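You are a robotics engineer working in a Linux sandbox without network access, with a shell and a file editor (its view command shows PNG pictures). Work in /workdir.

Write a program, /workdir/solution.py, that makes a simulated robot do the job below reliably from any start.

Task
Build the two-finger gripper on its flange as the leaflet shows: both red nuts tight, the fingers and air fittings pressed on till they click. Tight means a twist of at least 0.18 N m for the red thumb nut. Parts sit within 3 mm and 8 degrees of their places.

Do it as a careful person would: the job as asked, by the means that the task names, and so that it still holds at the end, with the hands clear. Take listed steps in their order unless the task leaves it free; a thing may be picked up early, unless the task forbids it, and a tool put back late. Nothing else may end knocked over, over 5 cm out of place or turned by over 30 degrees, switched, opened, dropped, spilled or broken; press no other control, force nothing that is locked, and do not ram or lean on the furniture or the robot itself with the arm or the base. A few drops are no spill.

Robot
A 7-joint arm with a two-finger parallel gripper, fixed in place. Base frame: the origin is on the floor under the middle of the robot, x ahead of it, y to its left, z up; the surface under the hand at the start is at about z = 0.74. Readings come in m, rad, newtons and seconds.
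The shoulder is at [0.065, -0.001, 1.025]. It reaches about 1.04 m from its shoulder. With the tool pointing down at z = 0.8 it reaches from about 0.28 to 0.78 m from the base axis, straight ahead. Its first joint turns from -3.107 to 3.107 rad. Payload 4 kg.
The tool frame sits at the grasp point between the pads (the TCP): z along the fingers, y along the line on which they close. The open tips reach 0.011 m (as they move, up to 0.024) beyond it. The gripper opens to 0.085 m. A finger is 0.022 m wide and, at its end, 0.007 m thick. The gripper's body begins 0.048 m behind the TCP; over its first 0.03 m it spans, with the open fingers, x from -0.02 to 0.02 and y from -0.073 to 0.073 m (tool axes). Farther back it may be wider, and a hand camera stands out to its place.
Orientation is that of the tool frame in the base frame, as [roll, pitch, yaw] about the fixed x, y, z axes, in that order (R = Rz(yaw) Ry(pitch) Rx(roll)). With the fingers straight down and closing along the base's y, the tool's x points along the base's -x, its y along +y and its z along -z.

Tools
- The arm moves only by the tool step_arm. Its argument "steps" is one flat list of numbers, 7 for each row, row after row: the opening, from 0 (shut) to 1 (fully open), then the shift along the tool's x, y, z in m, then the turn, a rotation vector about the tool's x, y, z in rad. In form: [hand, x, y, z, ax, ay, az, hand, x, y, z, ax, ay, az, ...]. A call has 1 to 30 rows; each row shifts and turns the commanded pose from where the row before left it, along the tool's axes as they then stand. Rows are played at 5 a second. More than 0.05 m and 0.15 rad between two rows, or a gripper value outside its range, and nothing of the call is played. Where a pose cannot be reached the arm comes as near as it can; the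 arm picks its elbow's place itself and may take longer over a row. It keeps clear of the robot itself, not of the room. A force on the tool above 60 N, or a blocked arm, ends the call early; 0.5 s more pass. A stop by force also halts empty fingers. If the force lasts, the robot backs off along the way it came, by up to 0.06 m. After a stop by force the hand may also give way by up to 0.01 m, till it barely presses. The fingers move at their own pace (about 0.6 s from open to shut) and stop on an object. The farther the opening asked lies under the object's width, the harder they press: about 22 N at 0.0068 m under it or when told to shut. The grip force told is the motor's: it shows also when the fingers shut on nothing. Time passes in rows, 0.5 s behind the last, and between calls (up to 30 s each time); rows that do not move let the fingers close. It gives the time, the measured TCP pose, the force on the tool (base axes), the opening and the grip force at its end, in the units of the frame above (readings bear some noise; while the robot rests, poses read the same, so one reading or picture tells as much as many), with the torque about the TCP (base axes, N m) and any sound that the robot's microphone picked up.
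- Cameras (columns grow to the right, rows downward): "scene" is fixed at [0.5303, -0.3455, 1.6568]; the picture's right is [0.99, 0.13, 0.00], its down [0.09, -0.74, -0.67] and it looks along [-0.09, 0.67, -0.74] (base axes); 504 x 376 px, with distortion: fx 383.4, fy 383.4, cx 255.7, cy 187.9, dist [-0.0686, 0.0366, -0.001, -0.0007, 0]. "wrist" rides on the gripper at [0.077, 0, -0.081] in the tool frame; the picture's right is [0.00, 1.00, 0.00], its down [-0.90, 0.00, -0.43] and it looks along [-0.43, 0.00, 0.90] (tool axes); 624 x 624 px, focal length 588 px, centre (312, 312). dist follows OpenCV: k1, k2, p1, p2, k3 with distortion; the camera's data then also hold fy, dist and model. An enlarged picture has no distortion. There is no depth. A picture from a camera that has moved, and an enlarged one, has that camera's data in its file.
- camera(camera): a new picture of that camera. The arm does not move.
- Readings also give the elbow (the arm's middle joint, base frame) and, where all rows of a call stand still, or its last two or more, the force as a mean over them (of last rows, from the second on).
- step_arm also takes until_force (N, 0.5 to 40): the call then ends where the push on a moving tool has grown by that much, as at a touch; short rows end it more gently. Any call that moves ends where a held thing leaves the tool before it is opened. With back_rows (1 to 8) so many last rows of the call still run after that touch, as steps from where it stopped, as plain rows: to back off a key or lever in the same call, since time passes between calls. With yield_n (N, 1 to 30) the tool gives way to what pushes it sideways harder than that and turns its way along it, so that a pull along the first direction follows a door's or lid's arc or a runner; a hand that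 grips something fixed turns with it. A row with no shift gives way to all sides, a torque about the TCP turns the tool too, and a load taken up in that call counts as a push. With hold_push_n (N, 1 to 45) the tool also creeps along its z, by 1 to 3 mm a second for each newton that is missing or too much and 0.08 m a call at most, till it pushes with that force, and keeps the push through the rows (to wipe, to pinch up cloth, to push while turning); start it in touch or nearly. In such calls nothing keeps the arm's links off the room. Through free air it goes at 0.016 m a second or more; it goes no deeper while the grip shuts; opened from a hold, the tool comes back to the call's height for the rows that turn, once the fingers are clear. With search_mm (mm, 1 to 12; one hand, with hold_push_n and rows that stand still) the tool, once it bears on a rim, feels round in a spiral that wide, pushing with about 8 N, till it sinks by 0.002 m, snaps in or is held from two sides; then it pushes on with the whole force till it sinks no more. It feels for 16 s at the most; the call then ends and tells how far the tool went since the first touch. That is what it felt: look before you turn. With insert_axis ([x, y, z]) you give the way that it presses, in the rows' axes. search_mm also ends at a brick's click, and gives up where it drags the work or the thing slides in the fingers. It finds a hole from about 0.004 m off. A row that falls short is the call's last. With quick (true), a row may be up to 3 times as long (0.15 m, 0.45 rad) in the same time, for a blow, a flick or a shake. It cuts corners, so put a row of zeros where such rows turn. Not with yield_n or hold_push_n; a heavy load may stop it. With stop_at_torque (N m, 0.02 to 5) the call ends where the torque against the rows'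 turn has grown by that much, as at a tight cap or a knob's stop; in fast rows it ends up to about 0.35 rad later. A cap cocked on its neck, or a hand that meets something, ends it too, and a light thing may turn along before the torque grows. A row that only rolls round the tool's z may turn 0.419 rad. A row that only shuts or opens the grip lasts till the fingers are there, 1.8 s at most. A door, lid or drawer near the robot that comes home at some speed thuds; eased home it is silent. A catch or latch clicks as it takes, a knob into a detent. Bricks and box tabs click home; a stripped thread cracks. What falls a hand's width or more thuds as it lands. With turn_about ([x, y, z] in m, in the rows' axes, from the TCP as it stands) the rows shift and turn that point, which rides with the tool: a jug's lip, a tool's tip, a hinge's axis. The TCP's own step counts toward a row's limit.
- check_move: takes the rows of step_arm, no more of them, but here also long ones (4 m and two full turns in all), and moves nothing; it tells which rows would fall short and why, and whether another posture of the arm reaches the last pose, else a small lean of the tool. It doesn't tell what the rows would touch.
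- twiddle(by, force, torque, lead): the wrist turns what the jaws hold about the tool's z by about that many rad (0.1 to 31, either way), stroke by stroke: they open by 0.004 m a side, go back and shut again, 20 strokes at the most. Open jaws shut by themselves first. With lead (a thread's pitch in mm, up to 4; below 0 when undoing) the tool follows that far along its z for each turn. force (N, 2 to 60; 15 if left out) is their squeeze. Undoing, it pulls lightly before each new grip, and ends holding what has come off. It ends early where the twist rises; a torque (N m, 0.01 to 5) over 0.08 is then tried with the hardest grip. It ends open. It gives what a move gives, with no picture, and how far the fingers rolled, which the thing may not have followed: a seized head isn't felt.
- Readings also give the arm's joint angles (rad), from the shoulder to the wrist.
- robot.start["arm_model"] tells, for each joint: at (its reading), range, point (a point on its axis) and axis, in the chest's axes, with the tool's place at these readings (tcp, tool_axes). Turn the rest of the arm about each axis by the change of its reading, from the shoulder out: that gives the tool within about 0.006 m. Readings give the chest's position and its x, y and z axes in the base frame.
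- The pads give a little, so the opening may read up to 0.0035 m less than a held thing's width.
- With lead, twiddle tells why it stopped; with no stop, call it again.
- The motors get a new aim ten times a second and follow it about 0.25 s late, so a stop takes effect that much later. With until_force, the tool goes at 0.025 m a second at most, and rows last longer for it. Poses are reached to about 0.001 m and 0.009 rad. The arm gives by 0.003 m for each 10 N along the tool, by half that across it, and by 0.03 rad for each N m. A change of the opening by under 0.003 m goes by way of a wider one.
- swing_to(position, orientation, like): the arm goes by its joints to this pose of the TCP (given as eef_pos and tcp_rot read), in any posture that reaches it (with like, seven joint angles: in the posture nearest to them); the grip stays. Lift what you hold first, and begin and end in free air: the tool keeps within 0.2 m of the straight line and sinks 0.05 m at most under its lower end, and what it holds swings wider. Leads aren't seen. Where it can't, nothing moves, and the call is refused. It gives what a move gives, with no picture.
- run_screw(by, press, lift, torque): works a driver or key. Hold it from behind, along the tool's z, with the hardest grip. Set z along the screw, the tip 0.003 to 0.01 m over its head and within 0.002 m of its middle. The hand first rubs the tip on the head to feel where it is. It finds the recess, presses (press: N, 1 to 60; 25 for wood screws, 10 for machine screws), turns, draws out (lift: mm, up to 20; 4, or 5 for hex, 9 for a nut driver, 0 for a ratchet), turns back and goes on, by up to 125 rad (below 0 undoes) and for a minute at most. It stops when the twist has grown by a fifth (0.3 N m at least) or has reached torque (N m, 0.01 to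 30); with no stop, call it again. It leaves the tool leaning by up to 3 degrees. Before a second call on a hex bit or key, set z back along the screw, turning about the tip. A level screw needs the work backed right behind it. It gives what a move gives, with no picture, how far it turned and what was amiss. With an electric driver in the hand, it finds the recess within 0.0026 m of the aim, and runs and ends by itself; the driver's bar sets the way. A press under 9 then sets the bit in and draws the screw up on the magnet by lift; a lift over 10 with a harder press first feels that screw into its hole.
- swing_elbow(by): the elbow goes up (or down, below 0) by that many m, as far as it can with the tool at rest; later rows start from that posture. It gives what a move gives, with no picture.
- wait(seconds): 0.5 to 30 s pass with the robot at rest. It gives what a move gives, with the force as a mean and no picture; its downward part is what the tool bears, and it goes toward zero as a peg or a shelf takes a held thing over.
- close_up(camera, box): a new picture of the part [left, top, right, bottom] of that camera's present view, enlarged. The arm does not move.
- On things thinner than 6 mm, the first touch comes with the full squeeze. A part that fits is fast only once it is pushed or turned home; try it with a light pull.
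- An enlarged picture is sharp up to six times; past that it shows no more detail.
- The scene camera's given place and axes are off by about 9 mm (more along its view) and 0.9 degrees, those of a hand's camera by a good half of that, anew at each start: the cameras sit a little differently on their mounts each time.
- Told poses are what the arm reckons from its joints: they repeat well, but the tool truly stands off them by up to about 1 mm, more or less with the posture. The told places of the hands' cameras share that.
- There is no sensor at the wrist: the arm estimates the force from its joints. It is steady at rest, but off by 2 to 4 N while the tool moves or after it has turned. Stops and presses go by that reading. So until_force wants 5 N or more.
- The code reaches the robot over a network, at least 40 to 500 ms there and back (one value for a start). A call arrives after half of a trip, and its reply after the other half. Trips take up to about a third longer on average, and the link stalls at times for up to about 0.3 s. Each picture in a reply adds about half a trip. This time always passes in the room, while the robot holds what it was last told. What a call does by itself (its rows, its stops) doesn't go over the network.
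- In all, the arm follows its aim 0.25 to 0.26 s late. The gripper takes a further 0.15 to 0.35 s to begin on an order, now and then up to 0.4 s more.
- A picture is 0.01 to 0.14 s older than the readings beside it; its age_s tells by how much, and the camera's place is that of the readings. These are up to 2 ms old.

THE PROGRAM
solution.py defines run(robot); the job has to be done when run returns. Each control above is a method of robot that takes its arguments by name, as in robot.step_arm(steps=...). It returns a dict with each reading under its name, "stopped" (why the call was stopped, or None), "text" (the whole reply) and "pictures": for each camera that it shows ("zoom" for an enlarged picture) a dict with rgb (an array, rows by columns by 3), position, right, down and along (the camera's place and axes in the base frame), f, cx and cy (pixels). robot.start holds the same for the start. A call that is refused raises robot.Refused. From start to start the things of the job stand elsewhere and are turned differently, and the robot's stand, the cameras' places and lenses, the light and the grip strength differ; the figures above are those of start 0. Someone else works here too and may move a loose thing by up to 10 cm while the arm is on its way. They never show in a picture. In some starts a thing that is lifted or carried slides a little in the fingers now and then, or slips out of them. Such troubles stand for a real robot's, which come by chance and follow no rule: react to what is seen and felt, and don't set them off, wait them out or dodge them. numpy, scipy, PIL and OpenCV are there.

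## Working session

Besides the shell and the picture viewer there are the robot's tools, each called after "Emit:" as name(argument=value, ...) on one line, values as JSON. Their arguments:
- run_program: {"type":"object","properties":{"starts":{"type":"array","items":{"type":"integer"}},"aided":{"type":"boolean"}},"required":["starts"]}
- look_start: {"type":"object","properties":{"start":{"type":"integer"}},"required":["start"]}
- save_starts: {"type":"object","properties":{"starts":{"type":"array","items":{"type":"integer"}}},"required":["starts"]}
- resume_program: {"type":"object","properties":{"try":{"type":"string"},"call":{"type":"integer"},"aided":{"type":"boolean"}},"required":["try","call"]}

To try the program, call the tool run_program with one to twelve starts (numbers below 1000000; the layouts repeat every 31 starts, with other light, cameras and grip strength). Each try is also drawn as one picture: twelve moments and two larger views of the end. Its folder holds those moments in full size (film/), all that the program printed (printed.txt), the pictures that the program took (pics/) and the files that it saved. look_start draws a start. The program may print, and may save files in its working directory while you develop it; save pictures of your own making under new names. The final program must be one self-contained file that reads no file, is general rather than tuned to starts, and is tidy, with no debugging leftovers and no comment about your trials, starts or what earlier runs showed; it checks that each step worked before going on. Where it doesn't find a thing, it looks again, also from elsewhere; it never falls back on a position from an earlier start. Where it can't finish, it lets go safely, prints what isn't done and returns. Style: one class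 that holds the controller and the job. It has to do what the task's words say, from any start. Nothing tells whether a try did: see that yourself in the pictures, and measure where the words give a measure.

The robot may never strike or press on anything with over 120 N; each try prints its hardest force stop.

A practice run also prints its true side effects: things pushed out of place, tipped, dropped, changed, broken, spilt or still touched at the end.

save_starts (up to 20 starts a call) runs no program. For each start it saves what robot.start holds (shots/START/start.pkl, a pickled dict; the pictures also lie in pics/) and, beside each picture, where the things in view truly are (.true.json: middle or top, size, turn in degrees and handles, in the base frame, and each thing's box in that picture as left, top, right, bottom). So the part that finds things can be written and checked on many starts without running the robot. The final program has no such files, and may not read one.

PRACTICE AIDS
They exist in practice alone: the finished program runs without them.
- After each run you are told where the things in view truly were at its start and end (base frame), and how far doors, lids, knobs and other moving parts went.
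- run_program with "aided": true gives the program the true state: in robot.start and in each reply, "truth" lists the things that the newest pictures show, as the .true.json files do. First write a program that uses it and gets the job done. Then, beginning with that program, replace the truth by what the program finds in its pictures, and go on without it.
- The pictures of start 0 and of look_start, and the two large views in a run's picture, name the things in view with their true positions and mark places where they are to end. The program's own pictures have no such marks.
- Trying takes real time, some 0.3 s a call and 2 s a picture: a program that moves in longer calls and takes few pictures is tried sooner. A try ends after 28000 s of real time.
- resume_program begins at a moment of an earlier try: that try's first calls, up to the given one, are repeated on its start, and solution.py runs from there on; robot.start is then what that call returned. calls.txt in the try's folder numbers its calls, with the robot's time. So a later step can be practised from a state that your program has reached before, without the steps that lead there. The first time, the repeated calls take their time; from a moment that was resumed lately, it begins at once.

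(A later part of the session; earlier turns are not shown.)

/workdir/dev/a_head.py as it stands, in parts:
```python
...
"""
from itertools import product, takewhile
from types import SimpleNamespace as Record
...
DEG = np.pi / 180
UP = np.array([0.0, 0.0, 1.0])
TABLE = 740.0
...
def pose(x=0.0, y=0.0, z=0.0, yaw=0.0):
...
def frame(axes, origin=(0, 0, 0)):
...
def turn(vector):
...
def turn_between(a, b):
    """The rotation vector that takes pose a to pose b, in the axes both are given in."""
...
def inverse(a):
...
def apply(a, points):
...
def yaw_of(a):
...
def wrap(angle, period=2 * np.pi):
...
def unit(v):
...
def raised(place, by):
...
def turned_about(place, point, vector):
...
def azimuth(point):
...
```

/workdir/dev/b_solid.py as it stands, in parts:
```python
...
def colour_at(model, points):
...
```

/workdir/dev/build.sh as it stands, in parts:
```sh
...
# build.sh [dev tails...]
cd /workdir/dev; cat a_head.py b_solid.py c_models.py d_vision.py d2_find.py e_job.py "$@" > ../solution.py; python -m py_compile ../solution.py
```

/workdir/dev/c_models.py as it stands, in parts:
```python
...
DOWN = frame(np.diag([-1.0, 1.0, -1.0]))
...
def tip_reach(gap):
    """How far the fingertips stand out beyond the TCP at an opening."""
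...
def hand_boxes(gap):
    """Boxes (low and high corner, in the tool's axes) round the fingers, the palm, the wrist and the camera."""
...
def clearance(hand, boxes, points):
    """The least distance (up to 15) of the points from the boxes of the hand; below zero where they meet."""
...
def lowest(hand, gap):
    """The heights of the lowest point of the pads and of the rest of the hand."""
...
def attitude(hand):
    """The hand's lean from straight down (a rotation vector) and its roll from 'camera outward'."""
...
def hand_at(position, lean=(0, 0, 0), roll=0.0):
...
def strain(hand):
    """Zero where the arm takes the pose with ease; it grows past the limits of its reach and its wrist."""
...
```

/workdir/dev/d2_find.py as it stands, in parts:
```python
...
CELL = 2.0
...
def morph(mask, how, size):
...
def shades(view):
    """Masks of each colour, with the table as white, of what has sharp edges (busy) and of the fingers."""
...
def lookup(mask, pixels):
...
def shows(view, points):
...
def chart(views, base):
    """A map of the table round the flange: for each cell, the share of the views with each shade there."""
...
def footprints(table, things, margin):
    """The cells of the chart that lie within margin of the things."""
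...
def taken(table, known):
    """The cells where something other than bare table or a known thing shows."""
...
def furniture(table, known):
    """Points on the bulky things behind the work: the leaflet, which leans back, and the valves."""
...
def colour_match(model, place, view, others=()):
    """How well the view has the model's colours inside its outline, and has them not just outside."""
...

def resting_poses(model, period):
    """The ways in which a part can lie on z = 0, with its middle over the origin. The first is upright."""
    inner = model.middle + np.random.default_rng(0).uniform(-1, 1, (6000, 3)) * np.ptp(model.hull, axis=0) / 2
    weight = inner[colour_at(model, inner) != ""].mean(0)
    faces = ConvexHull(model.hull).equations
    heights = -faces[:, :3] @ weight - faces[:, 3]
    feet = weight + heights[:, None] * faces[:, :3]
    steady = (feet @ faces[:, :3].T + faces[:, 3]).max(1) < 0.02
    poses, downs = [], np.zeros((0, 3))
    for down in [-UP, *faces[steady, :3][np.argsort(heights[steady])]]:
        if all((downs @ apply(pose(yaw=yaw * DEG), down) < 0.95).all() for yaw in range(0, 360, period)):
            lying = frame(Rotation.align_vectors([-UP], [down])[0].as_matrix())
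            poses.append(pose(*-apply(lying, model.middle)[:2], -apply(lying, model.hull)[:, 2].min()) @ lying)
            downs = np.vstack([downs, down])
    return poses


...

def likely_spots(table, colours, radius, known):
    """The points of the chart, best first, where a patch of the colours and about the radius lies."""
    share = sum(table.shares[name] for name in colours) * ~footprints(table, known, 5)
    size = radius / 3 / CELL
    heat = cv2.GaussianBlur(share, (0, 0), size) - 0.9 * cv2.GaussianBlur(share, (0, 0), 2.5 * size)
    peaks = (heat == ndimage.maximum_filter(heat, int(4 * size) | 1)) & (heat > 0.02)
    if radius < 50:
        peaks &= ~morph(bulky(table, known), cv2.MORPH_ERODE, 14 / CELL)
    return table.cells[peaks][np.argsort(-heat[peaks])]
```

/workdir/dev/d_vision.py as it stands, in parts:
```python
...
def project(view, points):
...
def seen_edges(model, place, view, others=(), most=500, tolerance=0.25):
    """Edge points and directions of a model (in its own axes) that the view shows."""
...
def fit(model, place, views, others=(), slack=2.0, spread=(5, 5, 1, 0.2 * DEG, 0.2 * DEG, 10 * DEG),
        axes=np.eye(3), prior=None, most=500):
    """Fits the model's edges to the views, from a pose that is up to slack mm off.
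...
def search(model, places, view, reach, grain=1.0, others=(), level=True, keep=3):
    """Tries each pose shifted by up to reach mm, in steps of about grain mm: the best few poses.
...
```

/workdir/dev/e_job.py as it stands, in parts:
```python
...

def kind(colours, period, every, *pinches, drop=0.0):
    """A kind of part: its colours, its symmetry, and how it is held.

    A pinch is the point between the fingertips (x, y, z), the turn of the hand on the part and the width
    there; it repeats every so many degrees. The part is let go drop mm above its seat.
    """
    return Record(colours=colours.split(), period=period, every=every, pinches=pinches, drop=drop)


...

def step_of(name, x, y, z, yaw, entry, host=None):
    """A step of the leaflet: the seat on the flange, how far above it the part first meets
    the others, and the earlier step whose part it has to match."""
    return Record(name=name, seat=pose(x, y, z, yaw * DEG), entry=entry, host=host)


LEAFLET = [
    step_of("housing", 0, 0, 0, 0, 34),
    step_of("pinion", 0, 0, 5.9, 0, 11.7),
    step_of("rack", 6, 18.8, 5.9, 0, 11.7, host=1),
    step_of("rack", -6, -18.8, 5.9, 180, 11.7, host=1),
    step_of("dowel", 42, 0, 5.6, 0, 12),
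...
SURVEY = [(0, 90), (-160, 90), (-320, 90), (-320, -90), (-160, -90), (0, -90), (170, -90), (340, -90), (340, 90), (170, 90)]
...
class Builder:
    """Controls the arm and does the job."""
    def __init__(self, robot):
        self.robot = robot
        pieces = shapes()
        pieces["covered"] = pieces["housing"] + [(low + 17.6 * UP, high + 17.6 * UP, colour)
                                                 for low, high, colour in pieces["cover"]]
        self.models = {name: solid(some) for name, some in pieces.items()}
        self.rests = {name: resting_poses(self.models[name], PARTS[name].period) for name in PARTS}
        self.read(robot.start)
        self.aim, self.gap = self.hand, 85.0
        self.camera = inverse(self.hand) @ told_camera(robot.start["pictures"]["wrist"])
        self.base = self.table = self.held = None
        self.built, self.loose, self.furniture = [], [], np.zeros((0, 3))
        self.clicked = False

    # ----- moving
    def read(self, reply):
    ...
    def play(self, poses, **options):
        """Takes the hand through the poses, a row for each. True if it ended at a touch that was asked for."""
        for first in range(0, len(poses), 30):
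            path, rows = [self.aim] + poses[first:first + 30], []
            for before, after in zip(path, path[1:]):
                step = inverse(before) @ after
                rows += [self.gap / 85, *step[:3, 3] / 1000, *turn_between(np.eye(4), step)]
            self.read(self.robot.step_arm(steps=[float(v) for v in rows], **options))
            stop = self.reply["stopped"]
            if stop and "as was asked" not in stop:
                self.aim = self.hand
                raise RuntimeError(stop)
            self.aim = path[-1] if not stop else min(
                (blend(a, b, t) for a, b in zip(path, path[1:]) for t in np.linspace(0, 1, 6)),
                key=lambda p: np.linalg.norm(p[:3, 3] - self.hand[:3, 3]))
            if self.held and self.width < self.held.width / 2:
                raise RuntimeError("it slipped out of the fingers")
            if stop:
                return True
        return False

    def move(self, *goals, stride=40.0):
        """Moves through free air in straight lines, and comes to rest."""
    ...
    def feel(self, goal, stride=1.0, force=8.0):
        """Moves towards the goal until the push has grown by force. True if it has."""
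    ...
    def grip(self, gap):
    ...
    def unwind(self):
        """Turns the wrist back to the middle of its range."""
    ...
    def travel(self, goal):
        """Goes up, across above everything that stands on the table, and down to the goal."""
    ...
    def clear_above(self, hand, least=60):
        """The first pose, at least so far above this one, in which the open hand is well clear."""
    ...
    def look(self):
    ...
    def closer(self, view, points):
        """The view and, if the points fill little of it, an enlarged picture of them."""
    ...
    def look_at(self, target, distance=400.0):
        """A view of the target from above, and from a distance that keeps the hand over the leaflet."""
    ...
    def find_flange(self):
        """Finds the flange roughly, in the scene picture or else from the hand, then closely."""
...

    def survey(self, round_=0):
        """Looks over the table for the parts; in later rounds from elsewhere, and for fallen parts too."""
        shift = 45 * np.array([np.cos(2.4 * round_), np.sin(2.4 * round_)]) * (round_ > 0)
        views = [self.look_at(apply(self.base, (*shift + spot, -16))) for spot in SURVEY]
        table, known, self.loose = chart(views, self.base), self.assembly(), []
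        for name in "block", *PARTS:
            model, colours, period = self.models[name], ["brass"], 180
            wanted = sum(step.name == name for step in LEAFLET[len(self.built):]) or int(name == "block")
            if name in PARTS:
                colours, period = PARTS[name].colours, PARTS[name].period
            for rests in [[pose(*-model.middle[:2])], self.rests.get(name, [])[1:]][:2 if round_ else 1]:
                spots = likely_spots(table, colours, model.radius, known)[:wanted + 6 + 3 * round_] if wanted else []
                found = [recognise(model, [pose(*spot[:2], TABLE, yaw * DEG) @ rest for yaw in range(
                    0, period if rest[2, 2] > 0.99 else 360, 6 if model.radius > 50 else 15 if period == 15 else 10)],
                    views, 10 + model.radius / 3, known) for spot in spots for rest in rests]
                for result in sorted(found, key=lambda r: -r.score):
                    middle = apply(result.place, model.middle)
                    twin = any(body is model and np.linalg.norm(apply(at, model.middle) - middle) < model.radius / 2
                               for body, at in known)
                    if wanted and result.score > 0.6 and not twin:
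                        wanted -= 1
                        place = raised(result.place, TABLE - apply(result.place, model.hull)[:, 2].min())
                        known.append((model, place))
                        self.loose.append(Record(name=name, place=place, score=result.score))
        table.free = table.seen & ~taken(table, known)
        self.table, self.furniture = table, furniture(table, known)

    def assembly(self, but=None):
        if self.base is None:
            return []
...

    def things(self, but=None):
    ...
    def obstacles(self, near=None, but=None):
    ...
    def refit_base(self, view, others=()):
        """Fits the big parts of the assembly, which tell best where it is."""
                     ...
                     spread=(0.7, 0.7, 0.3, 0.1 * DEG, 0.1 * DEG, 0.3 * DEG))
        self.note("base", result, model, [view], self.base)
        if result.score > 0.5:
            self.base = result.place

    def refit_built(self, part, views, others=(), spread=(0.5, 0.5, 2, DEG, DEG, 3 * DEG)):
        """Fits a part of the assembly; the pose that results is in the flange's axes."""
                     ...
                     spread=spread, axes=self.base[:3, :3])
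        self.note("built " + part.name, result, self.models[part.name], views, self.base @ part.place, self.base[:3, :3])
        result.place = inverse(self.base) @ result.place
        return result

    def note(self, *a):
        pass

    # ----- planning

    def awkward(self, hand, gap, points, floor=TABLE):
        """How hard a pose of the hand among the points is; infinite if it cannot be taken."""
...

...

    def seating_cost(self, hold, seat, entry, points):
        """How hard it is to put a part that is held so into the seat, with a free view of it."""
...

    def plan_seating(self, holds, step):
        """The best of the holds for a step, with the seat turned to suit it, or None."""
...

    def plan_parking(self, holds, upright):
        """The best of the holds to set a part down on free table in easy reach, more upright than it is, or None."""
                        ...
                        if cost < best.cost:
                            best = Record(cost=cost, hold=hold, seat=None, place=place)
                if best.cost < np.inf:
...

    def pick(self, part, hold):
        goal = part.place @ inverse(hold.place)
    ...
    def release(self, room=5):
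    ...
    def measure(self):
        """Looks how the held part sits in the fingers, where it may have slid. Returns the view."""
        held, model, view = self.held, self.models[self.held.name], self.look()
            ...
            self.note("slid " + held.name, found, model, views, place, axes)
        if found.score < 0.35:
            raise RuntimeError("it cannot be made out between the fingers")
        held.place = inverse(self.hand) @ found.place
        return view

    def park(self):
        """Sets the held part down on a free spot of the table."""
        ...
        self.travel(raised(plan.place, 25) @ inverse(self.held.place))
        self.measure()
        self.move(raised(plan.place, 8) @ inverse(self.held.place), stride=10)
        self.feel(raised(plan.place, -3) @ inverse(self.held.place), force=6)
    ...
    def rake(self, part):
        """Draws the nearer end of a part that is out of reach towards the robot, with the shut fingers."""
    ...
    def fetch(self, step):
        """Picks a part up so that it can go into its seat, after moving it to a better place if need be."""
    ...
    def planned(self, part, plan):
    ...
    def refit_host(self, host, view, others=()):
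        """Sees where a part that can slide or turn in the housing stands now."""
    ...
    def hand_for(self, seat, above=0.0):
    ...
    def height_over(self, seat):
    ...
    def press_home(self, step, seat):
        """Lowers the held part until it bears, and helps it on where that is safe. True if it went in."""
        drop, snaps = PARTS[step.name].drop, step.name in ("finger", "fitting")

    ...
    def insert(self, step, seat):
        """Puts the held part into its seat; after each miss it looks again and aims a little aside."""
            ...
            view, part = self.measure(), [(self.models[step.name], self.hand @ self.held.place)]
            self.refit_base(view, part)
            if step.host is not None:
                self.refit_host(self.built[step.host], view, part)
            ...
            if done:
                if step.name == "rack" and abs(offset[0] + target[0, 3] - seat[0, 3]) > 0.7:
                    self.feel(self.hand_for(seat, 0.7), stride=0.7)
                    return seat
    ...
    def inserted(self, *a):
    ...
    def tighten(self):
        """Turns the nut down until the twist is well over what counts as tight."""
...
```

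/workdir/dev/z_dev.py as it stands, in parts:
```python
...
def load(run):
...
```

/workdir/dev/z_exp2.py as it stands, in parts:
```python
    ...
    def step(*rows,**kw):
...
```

```bash
cd /workdir/dev; python - <<'EOF'
def sub(path,a,b,n=1):
    s=open(path).read();assert s.count(a)>=1,(path,a);open(path,'w').write(s.replace(a,b) if n==0 else s.replace(a,b,n))
def between(path,a,b,new):
    s=open(path).read();i=s.index(a);j=s.index(b,i) if b else len(s);open(path,'w').write(s[:i]+new+s[j:])
F='d2_find.py'
between(F,'def resting_poses','def likely_spots','''def lying(model, down):
    """The pose in which a model touches z = 0 with one of its directions down and its middle over the origin."""
    turned = frame(Rotation.align_vectors([-UP], [down])[0].as_matrix())
    return pose(*-apply(turned, model.middle)[:2], -apply(turned, model.hull)[:, 2].min()) @ turned


def distinct(downs, period):
    """The directions, less those that are near an earlier one once the part's symmetry is allowed for."""
    kept = np.zeros((0, 3))
    for down in downs:
        if all((kept @ apply(pose(yaw=yaw * DEG), down) < 0.95).all() for yaw in range(0, 360, period)):
            kept = np.vstack([kept, down])
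    return kept


def resting_poses(model, period):
    """The ways in which a part can come to lie on level ground. The first is upright."""
    scatter = np.random.default_rng(0).uniform(-1, 1, (6000, 3)) * np.ptp(model.hull, axis=0) / 2
    colours = colour_at(model, model.middle + scatter)
    reversible = (colours == colour_at(model, model.middle + scatter * [1, -1, -1])).mean() > 0.97
    weight = model.middle + scatter[colours != ""].mean(0)
    faces = ConvexHull(model.hull).equations
    heights = -faces[:, :3] @ weight - faces[:, 3]
    feet = weight + heights[:, None] * faces[:, :3]
    steady = ((feet @ faces[:, :3].T + faces[:, 3]).max(1) < 0.02) & (heights < 2.5 * heights.min())
    steady &= faces[:, 2] < (0.9 if reversible else 2)
    return [lying(model, down) for down in distinct([-UP, *faces[steady, :3][np.argsort(heights[steady])]], period)]


def all_round(spot, rest, period, step):
    """A resting pose on the spot, at every turn that makes a difference."""
    return [pose(*spot, yaw * DEG) @ rest for yaw in range(0, period if abs(rest[2, 2]) > 0.99 else 360, step)]


def best_of(results):
    return max(results, key=lambda result: result.score)


def recognise(model, places, views, reach, others=(), propped=False):
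    """The best fit, by edges and colours, of a thing that lies within reach of one of the poses.

    The height and tilt of a propped thing are not known; else they are those of the poses.
    """
    middle, corners = apply(places[0], model.middle), apply(places[0], model.hull)
    views = sorted((view for view in views if shows(view, middle)), key=lambda view: np.linalg.norm(
        project(view, middle) - view.centre) - 600 * shows(view, corners).mean())[:3]
    spread = (4, 4, 5, 12 * DEG, 12 * DEG, 8 * DEG) if propped else (4, 4, 1, 0.2 * DEG, 0.2 * DEG, 6 * DEG)
    found = [Record(place=places[0], score=0.0)]
    grain, keep = max(1, model.radius / 30), max(3, min(12, len(places) // 40))
    for place in search(model, places, views[0], reach, grain, others, keep=keep) if views else []:
        result = fit(model, place, views, others, max(2 + 2 * propped, model.radius / 12), spread, most=150)
        result.score *= np.mean([colour_match(model, result.place, view, others) for view in views])
        result.score *= max(shows(view, apply(result.place, model.hull)).mean() for view in views) ** 0.5
        result.score *= min(1, result.count / 40)
        found.append(result)
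    return best_of(found)


''')
open(F,'a').write('''

def odd_spots(table, views, known, radius):
    """The points on or beside the known things, best first, where the views have edges that these do not explain."""
    grid = table.cells + np.arange(0, 41, 8)[:, None, None, None] * UP
    total, count = np.zeros((2, *grid.shape[:3]))
    for view in views:
        explained = np.zeros(view.rgb.shape[:2], bool)
        for model, place in known:
            edges = apply(place, seen_edges(model, place, view, most=1500)[0])
            explained[tuple(np.round(project(view, edges)).astype(int).T[::-1])] = True
        odd = shades(view)["sharp"] & ~morph(explained, cv2.MORPH_DILATE, 9)
        scale = view.f / (view.camera[2, 3] - TABLE)
        density = cv2.GaussianBlur(odd.astype("f4"), (0, 0), scale * min(radius, 20) / 2)
        shown = shows(view, grid)
        total += shown * np.sqrt(lookup(density, project(view, grid)))
        count += shown
    heat = total / (count + 0.3) * (footprints(table, known, 20) & table.top)
    peaks = (heat == ndimage.maximum_filter(heat, (11, 15, 15))) & (heat > 0)
    return grid[peaks][np.argsort(-heat[peaks])]
''')
J='e_job.py'
between(J,'def kind(','def step_of','''def kind(colours, period, every=180, *pinches, drop=0.0):
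    """A kind of thing: its colours, the turn in degrees after which it looks the same, and how it is held.

    A pinch is the point between the fingertips, the line on which they close and the width there;
    it repeats every so many degrees. The part is let go drop mm above its seat.
    """
    return Record(colours=colours.split(), period=period, every=every, pinches=pinches, drop=drop)


X, Y, Z = np.eye(3)
PARTS = {
    "block": kind("brass", 180),
    "housing": kind("steel", 360, 180, ((0, -39.7, 14), Y, 32.5)),
    "cover": kind("blue", 180, 180, *[((x, 0, 6.2), Y, 58) for x in (0, 15, -15, 30, -30)]),
    "nut": kind("red", 15, 15, ((0, 0, 11), Y, 25.4), ((0, 0, 7.4), Z, 14.8)),
    "tip": kind("orange", 90, 90, ((0, 0, 11), Y, 20), ((0, 0, 9), Z, 17.9)),
    "pinion": kind("brass", 30, 30, ((0, 0, 10.5), apply(pose(yaw=15 * DEG), Y), 26.5), ((0, 0, 5.6), Z, 11.2), drop=6.3),
    "sensor": kind("green", 15, 15, ((0, 0, 28.5), Y, 13), ((0, 0, 17), Z, 34)),
    "fitting": kind("blue brass", 60, 15, ((0, 0, 15.5), Y, 15.5), ((0, 0, 14.5), Z, 28.9)),
    "finger": kind("black", 360, 90, ((0, 0, 27), Y, 15.9), ((0, 0, 24.5), Z, 49)),
    "dowel": kind("black", 15, 15, ((0, 0, 15.5), Y, 10), ((0, 0, 9.8), Z, 19.5), drop=1.6),
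    "rack": kind("steel", 360, 180, ((20, 0, 18), Y, 8), ((0, 0, 6.5), X, 60), ((-10, 0, 5.6), Z, 11.2)),
}
SNAPPING = "finger", "fitting"


''')
sub(J,'''        self.built, self.loose, self.furniture = [], [], np.zeros((0, 3))
        self.clicked = False
''','''        self.built, self.loose, self.furniture = [], [], np.zeros((0, 3))
        self.goal, self.shunned, self.clicked = self.hand, [], False
''')
sub(J,'''True if it ended at a touch that was asked for."""
''','''True if it ended at a touch that was asked for."""
        self.goal = poses[-1]
''')
between(J,'    def survey(self','    def assembly(','''    def lying_at(self, name, spot, views, others, rests):
        """For each of the resting poses, the best fit of a part that lies so near the spot."""
        model = self.models[name]
        return [recognise(model, all_round(spot, rest, PARTS[name].period, 6 if model.radius > 50 else 10),
                          views, 10 + model.radius / 3, others) for rest in rests]

    def is_known(self, name, place):
        model = self.models[name]
        return any(body is model and np.linalg.norm(apply(at, model.middle) - apply(place, model.middle)) < model.radius / 2
                   for body, at in self.things())

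    def survey(self, round_=0):
        """Looks over the table for the parts. Later rounds look from elsewhere, and allow for a fallen part."""
        shift = 45 * np.array([np.cos(2.4 * round_), np.sin(2.4 * round_)]) * (round_ > 0)
        views = [self.look_at(apply(self.base, (*shift + spot, -16))) for spot in SURVEY]
        self.table, self.loose, missing = chart(views, self.base), [], 0
        needed = [step.name for step in LEAFLET[len(self.built):]] + ["block"]
        for name, about in PARTS.items():
            model, wanted, known = self.models[name], needed.count(name), self.things()
            fallen = round_ > 0 and name == needed[0]
            spots = likely_spots(self.table, about.colours, model.radius, known)[:wanted + 6 + round_] if wanted else []
            found = [best_of(self.lying_at(name, (*spot[:2], TABLE), views, known, self.rests[name][:9 if fallen else 1]))
                     for spot in spots]
            for result in sorted(found, key=lambda result: -result.score):
                if wanted and result.score > 0.6 and not self.is_known(name, result.place):
                    wanted -= 1
                    place = raised(result.place, TABLE - apply(result.place, model.hull)[:, 2].min())
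                    self.loose.append(Record(name=name, place=place, propped=False))
                    self.seen(name, result)  # DEV
            missing += wanted * fallen
        self.free = self.table.top & ~taken(self.table, self.things())
        self.furniture = furniture(self.table, self.things())
        if missing:
            self.find_propped(LEAFLET[len(self.built)], views, round_)

    def look_round(self, spot, round_=0):
        """Three close views of a spot, from different sides."""
        return [self.look_at(apply(pose(*spot, round_ + k * 120 * DEG), (50, 0, 0)), 230) for k in range(3)]

    def find_propped(self, step, views, round_):
        """Looks for a part that has fallen on or against the assembly or another thing, or into its seat."""
        model, period, known = self.models[step.name], PARTS[step.name].period, self.things()
        downs = [-rest[2, :3] for rest in self.rests[step.name]]
        downs = distinct(downs + list(unit(np.random.default_rng(round_).normal(size=(600, 3)))), period)
        found = []
        for spot in [*odd_spots(self.table, views, known, model.radius)[:3], apply(self.base @ step.seat, model.middle)]:
            views = self.look_round(spot, round_)
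            places = [place for down in downs for place in all_round(spot, lying(model, down), period, 15)]
            places = [pose(*spot - apply(place, model.middle)) @ place for place in places]
            results = [recognise(model, [raised(place, depth) for place in places], views, 10 + model.radius / 3, known, True)
                       for depth in (-8, 0, 8)]
            found += [result for result in results if not self.is_known(step.name, result.place)]
            self.note("propped " + step.name, best_of(results), model, views, pose(*spot))  # DEV
            if found and best_of(found).score > 0.75:
                break
        if found and best_of(found).score > 0.55:
            self.loose.append(Record(name=step.name, place=best_of(found).place, propped=True))

''')
between(J,'    def note(self','    # ----- planning','')
sub(J,'''        self.note("base", result, model, [view], self.base)''','''        self.note("base", result, model, [view], self.base)  # DEV''')
sub(J,'''self.base @ part.place, self.base[:3, :3])
''','''self.base @ part.place, self.base[:3, :3])  # DEV
''')
between(J,'    def awkward(','    def seating_cost','''    def awkward(self, hand, gap, points):
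        """How hard a pose of the hand among the points is; infinite if it cannot be taken."""
        if hand[2, 2] > -0.45 or lowest(hand, gap)[1] < TABLE + 5 or strain(hand) or strain(raised(hand, 60)):
            return np.inf
        room = clearance(hand, hand_boxes(gap), points)
        failures = sum(np.linalg.norm(hand[:2, 3] - other[:2, 3]) < 25 and np.abs(hand - other)[:3, :3].max() < 0.2
                       for other in self.shunned)
        return max(0, 4 - room) ** 2 + abs(attitude(hand)[1]) / 4 + 8 * failures if room > -0.5 else np.inf

    def holds(self, part, shifts):
        """The ways to take a part where it lies, the easiest first. place is the part's pose in the hand."""
        model, about = self.models[part.name], PARTS[part.name]
        near, own = self.obstacles(part.place[:3, 3], part), apply(part.place, model.dots)
        floor, found = own[:, 2].min(), []
        for rank, (point, line, width) in enumerate(about.pinches):
            lines = [line, -line] if line[2] else [apply(pose(yaw=a * DEG), line) for a in range(0, 360, about.every)]
            for closing, pitch, shift in product(lines @ part.place[:3, :3].T, range(-60, 61, 15), shifts):
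                bank = np.arcsin(np.clip(closing[2], -1, 1))
                if abs(bank) > 40 * DEG:
                    continue
                hand = (pose(*apply(part.place, point), azimuth(closing) - np.pi / 2) @ turn(bank * X) @ pose(shift)
                        @ turn(pitch * DEG * Y) @ pose(z=tip_reach(width) - 5) @ DOWN)
                lift = max(0, floor + 1.2 - lowest(hand, width)[0])
                hand = raised(hand, lift)
                for gap, narrow in ((width + 10, 0), (width + 5, 2)) if lift * abs(closing[2]) < 1.5 else ():
                    cost = self.awkward(hand, gap, near) + narrow + rank + abs(pitch) / 5 + abs(bank / DEG) + abs(shift)
                    if cost < np.inf and clearance(hand, hand_boxes(gap), own) > 0:
                        found.append(Record(name=part.name, place=inverse(hand) @ part.place, point=point,
                                            width=width, gap=gap, cost=cost))
        return sorted(found, key=lambda hold: hold.cost)

''')
between(J,'    def plan_parking(','    def pick(','''    def free_spots(self, radius):
        """A few points of the table, the best first, with room round them and in easy reach."""
        cells, spots = self.table.cells, []
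        room = ndimage.distance_transform_edt(self.free & ~footprints(self.table, self.things(), 2)) * CELL
        merit = (np.minimum(room, radius + 55) - 0.02 * np.linalg.norm(cells - self.base[:3, 3], axis=2)
                 - np.maximum(0, np.abs(np.hypot(cells[..., 0], cells[..., 1]) - 630) - 70) / 2)
        for _ in range(4):
            spots.append(cells[np.unravel_index(merit.argmax(), merit.shape)] * [1, 1, 0] + TABLE * UP)
            merit[np.linalg.norm(cells - spots[-1], axis=2) < 60] = -np.inf
        return spots

    def plan_parking(self, holds):
        """The best of the holds to set a part down on free table as upright as it can be, or None.

        A part that has to stay lying gets its top towards the robot, from where it is easiest to stand up.
        """
        name, best = holds[0].name, Record(cost=np.inf)
        rests = sorted(self.rests[name], key=lambda rest: -round(rest[2, 2], 1))
        for rest, spot in product(rests, self.free_spots(self.models[name].radius)):
            points, tried = self.obstacles(spot), set()
            spins = [rest @ pose(yaw=a * DEG) for a in range(0, 360, 360 if rest[2, 2] > 0.99 else PARTS[name].period)]
            for hold in takewhile(lambda hold: hold.cost < best.cost, holds):
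                spun = min(spins, key=lambda spun: (round(abs((spun @ inverse(hold.place))[2, 1]), 1),
                                                    (spun @ inverse(hold.place))[2, 2]))
                key = hold.width, *np.round((spun @ inverse(hold.place))[2] * [20, 20, 20, 1])
                if key in tried or abs((spun @ inverse(hold.place))[2, 1]) > 0.5:
                    continue
                tried.add(key)
                for yaw in range(0, 360, 30):
                    place = pose(*spot, yaw * DEG) @ spun
                    cost = (hold.cost + self.awkward(place @ inverse(hold.place), hold.width + 10, points)
                            + 20 * (1 + place[:2, 2] @ unit(spot[:2])))
                    if cost < best.cost:
                        best = Record(cost=cost + 0.0, hold=hold, seat=None, place=place)
            if best.cost < np.inf:
                return best
        return None

    def plan(self, part, step):
        """How to take a part: straight to its seat, else to a better place on the table; None if neither."""
        for shifts in (0,), (-7, 7):
            holds = self.holds(part, shifts)
            plan = holds and (part.place[2, 2] > 0.99 and self.plan_seating(holds, step) or self.plan_parking(holds))
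            if plan:
                return plan
        return None

    # ----- handling

    def inspect(self, part, view):
        """Updates the pose of a loose part from a close view. True if it lies about as it was thought to."""
        model, before, others = self.models[part.name], part.place, self.things(part)
        middle, floor = apply(before, model.middle), apply(before, model.hull)[:, 2].min()
        spins = [0] if PARTS[part.name].period == 15 and abs(before[2, 2]) > 0.99 else range(-9, 10, 3)
        guesses = [recognise(model, [turned_about(before, middle, spin * DEG * UP) for spin in spins],
                             [view], 12, others, part.propped)]
        if not part.propped:
            guesses += self.lying_at(part.name, (*middle[:2], TABLE), [view], others, self.rests[part.name])
        guesses[0].score += 0.07
        guess = best_of(guesses)
        self.note("guess " + part.name + str([round(float(g.score), 2) for g in guesses]), guess, model, [view], before)  # DEV
        if guess.score < 0.55:
            raise RuntimeError("it is not where it was seen")
        views = self.closer(view, apply(guess.place, model.hull))
        if part.propped:
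            prior, spread = before, (2, 2, 1, 3 * DEG, 3 * DEG, 3 * DEG)
        else:
            prior = laid_flat(model, guess.place, self.rests[part.name])
            spread = 2, 2, 0.05, 0.02 * DEG, 0.02 * DEG, 3 * DEG if len(spins) > 1 else 1e-4
        found = fit(model, guess.place, views, others, spread=spread, prior=prior)
        self.note("loose " + part.name, found, model, views, before)  # DEV
        if found.score < 0.5:
            raise RuntimeError("it cannot be made out")
        part.place = found.place
        return np.linalg.norm(apply(part.place, model.middle) - middle) < 3 and np.linalg.norm(turn_between(before, part.place)) < 0.1

''')
EOF
grep -n "self.note\|self.planned\|self.inserted" e_job.py | grep -v DEV
```

```text
504:        self.note("held " + held.name, found, model, views, place, axes)
508:            self.note("slid " + held.name, found, model, views, place, axes)
558:            self.planned(part, plan)
609:            self.inserted(step, seat, "spiral", self.height_over(seat))
615:                self.inserted(step, seat, f"push {force}", self.height_over(seat))
633:            self.inserted(step, pose(*aside) @ target, aside, self.height_over(seat))
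```

```bash
cd /workdir/dev; grep -n "^    def \|^def " e_job.py; sed -n '/    def pick(/,$p' e_job.py | head -5; grep -n "laid_flat" *.py
```

```text
5:def kind(colours, period, every=180, *pinches, drop=0.0):
31:def step_of(name, x, y, z, yaw, entry, host=None):
62:def likeliest_offset(misses):
74:    def __init__(self, robot):
90:    def read(self, reply):
97:    def play(self, poses, **options):
119:    def move(self, *goals, stride=40.0):
130:    def feel(self, goal, stride=1.0, force=8.0):
134:    def grip(self, gap):
138:    def unwind(self):
142:    def spare_elbow(self, goal):
156:    def outline(self, gap):
163:    def travel(self, goal):
177:    def clear_above(self, hand, least=60):
185:    def look(self):
190:    def closer(self, view, points):
202:    def look_at(self, target, distance=400.0):
213:    def calibrate(self, view):
226:    def find_flange(self):
242:    def lying_at(self, name, spot, views, others, rests):
248:    def is_known(self, name, place):
253:    def survey(self, round_=0):
277:    def look_round(self, spot, round_=0):
281:    def find_propped(self, step, views, round_):
300:    def assembly(self, but=None):
306:    def things(self, but=None):
309:    def obstacles(self, near=None, but=None):
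313:    def refit_base(self, view, others=()):
324:    def refit_built(self, part, views, others=(), spread=(0.5, 0.5, 2, DEG, DEG, 3 * DEG)):
335:    def awkward(self, hand, gap, points):
344:    def holds(self, part, shifts):
366:    def seating_cost(self, hold, seat, entry, points):
380:    def plan_seating(self, holds, step):
393:    def free_spots(self, radius):
404:    def plan_parking(self, holds):
431:    def plan(self, part, step):
442:    def inspect(self, part, view):
469:    def pick(self, part, hold):
484:    def release(self, room=5):
491:    def measure(self):
514:    def park(self):
528:    def rake(self, part):
550:    def fetch(self, step):
572:    def planned(self, part, plan):
575:    def refit_host(self, host, view, others=()):
583:    def matched(self, step, seat):
592:    def hand_for(self, seat, above=0.0):
595:    def height_over(self, seat):
598:    def press_home(self, step, seat):
619:    def insert(self, step, seat):
644:    def inserted(self, *a):
647:    def tighten(self):
658:    def is_seated(self, part, view):
666:    def put_in(self, step):
688:    def recover(self):
700:    def do(self, step):
712:    def run(self):
724:def run(robot):
    def pick(self, part, hold):
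        goal = part.place @ inverse(hold.place)
        self.gap = hold.gap
        self.move(raised(goal, self.aim[2, 3] - goal[2, 3]), raised(goal, 30))
        if self.feel(goal, stride=4, force=10) and self.hand[2, 3] > goal[2, 3] + 2:
e_job.py:460:            prior = laid_flat(model, guess.place, self.rests[part.name])
```

```bash
cd /workdir/dev; cat > ed.py <<'EOF'
def sub(path,a,b,n=1):
    s=open(path).read();assert s.count(a)>=1,(path,a);open(path,'w').write(s.replace(a,b) if n==0 else s.replace(a,b,n))
def between(path,a,b,new):
    s=open(path).read();i=s.index(a);j=s.index(b,i) if b else len(s);open(path,'w').write(s[:i]+new+s[j:])
J='/workdir/dev/e_job.py';F='/workdir/dev/d2_find.py'
EOF
python - <<'EOF'
from ed import *
sub(F,'def best_of(','''def on_table(model, place):
    return raised(place, TABLE - apply(place, model.hull)[:, 2].min())


def best_of(''')
sub(J,'laid_flat(model, guess.place, self.rests[part.name])','on_table(model, guess.place)')
sub(J,'''                    place = raised(result.place, TABLE - apply(result.place, model.hull)[:, 2].min())
                    self.loose.append(Record(name=name, place=place, propped=False))
''','''                    self.loose.append(Record(name=name, place=on_table(model, result.place), propped=False))
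''')
sub(J,'middle, floor = apply(before, model.middle), apply(before, model.hull)[:, 2].min()','middle = apply(before, model.middle)')
sub(J,'cost=cost + 0.0,','cost=cost,')
between(J,'    def release(','    def measure','''    def release(self, room):
        """Opens the fingers by room and withdraws them upwards."""
        self.grip(self.held.width + room) if False else None
''')
between(J,'    def release(','    def measure','''    def release(self, room):
        """Opens the fingers by so many mm and withdraws them upwards."""
        width, self.held = self.held.width, None
        self.grip(width + room)
        self.move(raised(self.aim, 20), self.clear_above(self.aim), stride=10)

''')
sub(J,'''views, place, axes)
        best''','''views, place, axes)  # DEV
        best''')
sub(J,'''self.note("slid " + held.name, found, model, views, place, axes)''','''self.note("slid " + held.name, found, model, views, place, axes)  # DEV''')
between(J,'    def park(','    def rake','''    def park(self, plan=None):
        """Sets the held part down on a free spot of the table."""
        self.held.cost, name = 0.0, self.held.name
        plan = plan or self.plan_parking([self.held])
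        if plan:
            place = plan.place
        else:
            place = hand_at(self.free_spots(self.models[name].radius)[0]) @ self.held.place
            place = on_table(self.models[name], place)
        self.travel(raised(place, 30) @ inverse(self.held.place))
        with suppress(Unseen):
            self.measure()
        if self.awkward(place @ inverse(self.held.place), self.held.width + 10, self.obstacles()) == np.inf:
            place = on_table(self.models[name], self.hand @ self.held.place)
        self.move(raised(place, 15) @ inverse(self.held.place), stride=10)
        self.feel(raised(place, -10) @ inverse(self.held.place), force=6)
        self.release(10)
        self.loose.append(Record(name=name, place=place, propped=False))

''')
between(J,'    def fetch(','    def refit_host','''    def fetch(self, step):
        """Picks a part up so that it can go into its seat, after standing it up or moving it if need be."""
        for _ in range(12):
            parts = [part for part in self.loose if part.name == step.name]
            if not parts:
                raise RuntimeError("it was not found")
            plans = [(self.plan(part, step), part) for part in [part for part in parts if part.propped] or parts]
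            plan, part = min(plans, key=lambda p: p[0].cost + 50 * (p[0].seat is None) if p[0] else np.inf)
            self.planned(part, plan)  # DEV
            ready = plan and self.clear_above(part.place @ inverse(plan.hold.place))
            if plan and ready[2, 2] < -0.85:
                self.gap = 85.0
                self.travel(ready)
                if not self.inspect(part, self.look()):
                    continue
            elif not self.inspect(part, self.look_at(apply(part.place, self.models[part.name].middle), 200)):
                continue
            if not plan:
                self.rake(part)
                continue
            self.pick(part, plan.hold)
            if plan.seat is not None:
                return plan.seat
            self.park(plan)
        raise RuntimeError("no way was found to take it")

''')
sub(J,'''        self.gap = hold.gap
        self.move(raised(goal, self.aim[2, 3] - goal[2, 3]), raised(goal, 30))
''','''        self.gap = hold.gap
        if np.linalg.norm(goal[:2, 3] - self.aim[:2, 3]) > 15 or np.linalg.norm(turn_between(self.aim, goal)) > 0.15:
            self.travel(self.clear_above(goal))
        self.move(raised(goal, self.aim[2, 3] - goal[2, 3]), raised(goal, 30))
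''')
sub(J,'''step.name in ("finger", "fitting")''','step.name in SNAPPING')
sub(J,'''"spiral", self.height_over(seat))''','''"spiral", self.height_over(seat))  # DEV''')
sub(J,'''f"push {force}", self.height_over(seat))''','''f"push {force}", self.height_over(seat))  # DEV''')
sub(J,'''@ target, aside, self.height_over(seat))''','''@ target, aside, self.height_over(seat))  # DEV''')
between(J,'    def inserted(',None,'''    def tighten(self):
        """Turns the nut down until the twist is well over what counts as tight; else takes it off again."""
        for by in [31] * 12 + [-31] * 12:
            self.read(self.robot.twiddle(by=by, force=15, torque=0.25 if by > 0 else 0.6, lead=float(np.sign(by))))
            self.aim, self.gap, stop = self.hand, self.width, str(self.reply["stopped"])
            if by > 0 and "torque asked for" in stop:
                return
            if "nothing" in stop or by < 0 and self.width < self.held.width + 3:
                break
        self.grip(0)
        raise RuntimeError("it does not get tight")

    def is_home(self, name, place, seat):
        """Whether a part at a pose, given in the flange's axes, sits in the seat."""
        model, error = self.models[name], inverse(seat) @ place
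        return ((np.abs(apply(error, model.middle) - model.middle) < (2.5, 2.5, 4)).all() and error[2, 2] > np.cos(6 * DEG)
                and abs(wrap(yaw_of(error), PARTS[name].period * DEG)) < 7.6 * DEG)

    def is_seated(self, part, view):
        """Fits a part that was put in, and tells whether it sits in its place."""
        self.refit_base(view)
        corners = apply(self.base @ raised(part.place, 2), self.models[part.name].hull)
        found = self.refit_built(part, self.closer(view, corners))
        seated = found.score > 0.55 and self.is_home(part.name, found.place, part.seat)
        if seated:
            part.place = found.place
        return seated

    # ----- the steps

    def put_in(self, step):
        """Fetches the part of a step, puts it in, and checks that it sits there."""
        for part in self.loose:
            place = inverse(self.base) @ part.place
            if part.name == step.name and step.name not in (*SNAPPING, "nut") and self.is_home(part.name, place, step.seat):
                self.loose = [other for other in self.loose if other is not part]
                return self.built.append(Record(name=step.name, seat=step.seat, place=place))
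        if step.name in ("housing", "finger"):
            view = self.look_at(apply(self.base, (0, 0, 20)), 220)
            self.refit_base(view)
            if step.host is not None:
                self.refit_host(self.built[step.host], view)
        seat = self.fetch(step)
        part = Record(name=step.name, seat=seat, place=self.insert(step, seat))
        if step.name == "nut":
            self.tighten()
        self.built.append(part)
        self.release(5)
        self.unwind()
        self.grip(85)
        if not self.is_seated(part, self.look()) and not any(
                self.is_seated(part, view) for view in self.look_round(apply(self.base, seat[:3, 3]))):
            self.built.pop()
            raise RuntimeError("it does not sit in its place")

    def recover(self):
        """Gets clear after a trouble, and sets down what is still in the hand."""
        if self.held and self.width < self.held.width / 2:
            self.held = None
        if not self.held:
            self.grip(self.width + 6)
        self.move(raised(self.aim, np.clip(TABLE + 200 - self.aim[2, 3], 0, 60)), stride=10)
        self.unwind()
        if self.held:
            self.park()

    def do(self, number):
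        """Does a step of the leaflet; after a trouble it gets clear, looks again and starts anew."""
        for attempt in range(10):
            try:
                if attempt:
                    self.recover()
                    self.survey(attempt)
                if len(self.built) == number:
                    self.put_in(LEAFLET[number])
                return
            except (RuntimeError, self.robot.Refused) as trouble:
                print(f"Step {number + 1}, {LEAFLET[number].name}: {trouble}")
                self.shunned.append(self.goal)
        raise RuntimeError(f"the {LEAFLET[number].name} could not be fitted")

    def withdraw(self):
        """Lets go of what is held, on the table if that can be done, and takes the hand clear."""
        for _ in range(3):
            with suppress(RuntimeError, self.robot.Refused):
                self.recover()
                return self.move(raised(self.aim, max(0, TABLE + 220 - self.aim[2, 3])))
        with suppress(RuntimeError, self.robot.Refused):
            if self.held:
                self.feel(raised(self.aim, TABLE - self.aim[2, 3]), stride=3)
                self.release(10)

    def run(self):
        try:
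            self.find_flange()
            self.survey()
            for number in range(len(LEAFLET)):
                self.do(number)
        except (RuntimeError, self.robot.Refused) as trouble:
            print(f"Stopped: {trouble}. Not fitted: {', '.join(step.name for step in LEAFLET[len(self.built):])}.")
        self.withdraw()


def run(robot):
    Builder(robot).run()
''')
between(J,'    def unwind(','    def spare_elbow','''    def unwind(self):
        """Turns the wrist back to the middle of its range if it is near an end."""
        wound = self.reply["joint angles"][6]
        if abs(wound) > 140 * DEG:
            self.play([self.aim @ pose(yaw=angle) for angle in np.linspace(0, wound, 10)[1:]])

''')
sub(J,'''        if found.score < 0.35:
            raise RuntimeError("it cannot be made out between the fingers")
        held.place = inverse(self.hand) @ found.place
        return view
''','''        if found.score < 0.35:
            return None
        held.place = inverse(self.hand) @ found.place
        return view
''')
sub(J,'where it may have slid. Returns the view."""','where it may have slid. The view, or None if unclear."""')
sub(J,'''        with suppress(Unseen):
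            self.measure()
''','''        self.measure()
''')
sub(J,'''            self.refit_base(view, part)
''','''            if not view:
                raise RuntimeError("it cannot be made out between the fingers")
            self.refit_base(view, part)
''')
sub('a_head.py','from itertools','from contextlib import suppress\nfrom itertools')
sub(J,'''if step.name == "rack" and abs(offset[0] + target[0, 3] - seat[0, 3]) > 0.7:
                    self.feel(self.hand_for(seat, 0.7), stride=0.7)''','''if abs(offset[0] + target[0, 3] - seat[0, 3]) > {"rack": 0.7, "finger": 1.8}.get(step.name, np.inf):
                    self.feel(self.hand_for(seat, 0.7 * (step.name == "rack")), stride=0.7)''')
EOF
sed -n '/def unwind/,/def spare/p' e_job_v2.py; grep -n "joint angles" e_job.py; python - <<'EOF'
import pickle,numpy as np
for run in '022_start0','022_start4','022_start15':
    L=pickle.load(open(f'/workdir/runs/{run}/log.pkl','rb'))
    print([round(np.degrees(r['joint angles'][6])) for n,kw,r in L if n=='twiddle'], np.degrees([r['joint angles'] for n,kw,r in L if 'joint angles' in r]).min(0).round(),np.degrees([r['joint angles'] for n,kw,r in L if 'joint angles' in r]).max(0).round())
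EOF
```

```text
    def unwind(self):
        """Turns the wrist back to the middle of its range."""
        self.play([self.aim @ pose(yaw=angle) for angle in np.linspace(0, self.reply["joint angles"][6], 10)[1:]])

    def spare_elbow(self, goal):
140:        wound = self.reply["joint angles"][6]
146:        joints = np.array(self.reply["joint angles"])
[-161, -160, -36, -168, -168, -133, -169, -14] [  -4.    8.  -69.   23.  -34.   19. -169.] [ 76.  75.  39. 113.  46.  93. 118.]
[-168, -160, -28, -161, -161, -29] [ -32.    2.  -45.   20.  -47.   18. -168.] [ 50.  74.  54. 118.  40.  93. 143.]
[-168, -160, -31, -167, -168, -33] [ -32.   -1.  -73.   14.  -37.   16. -168.] [ 69.  80.  41. 115.  28.  91. 141.]
```

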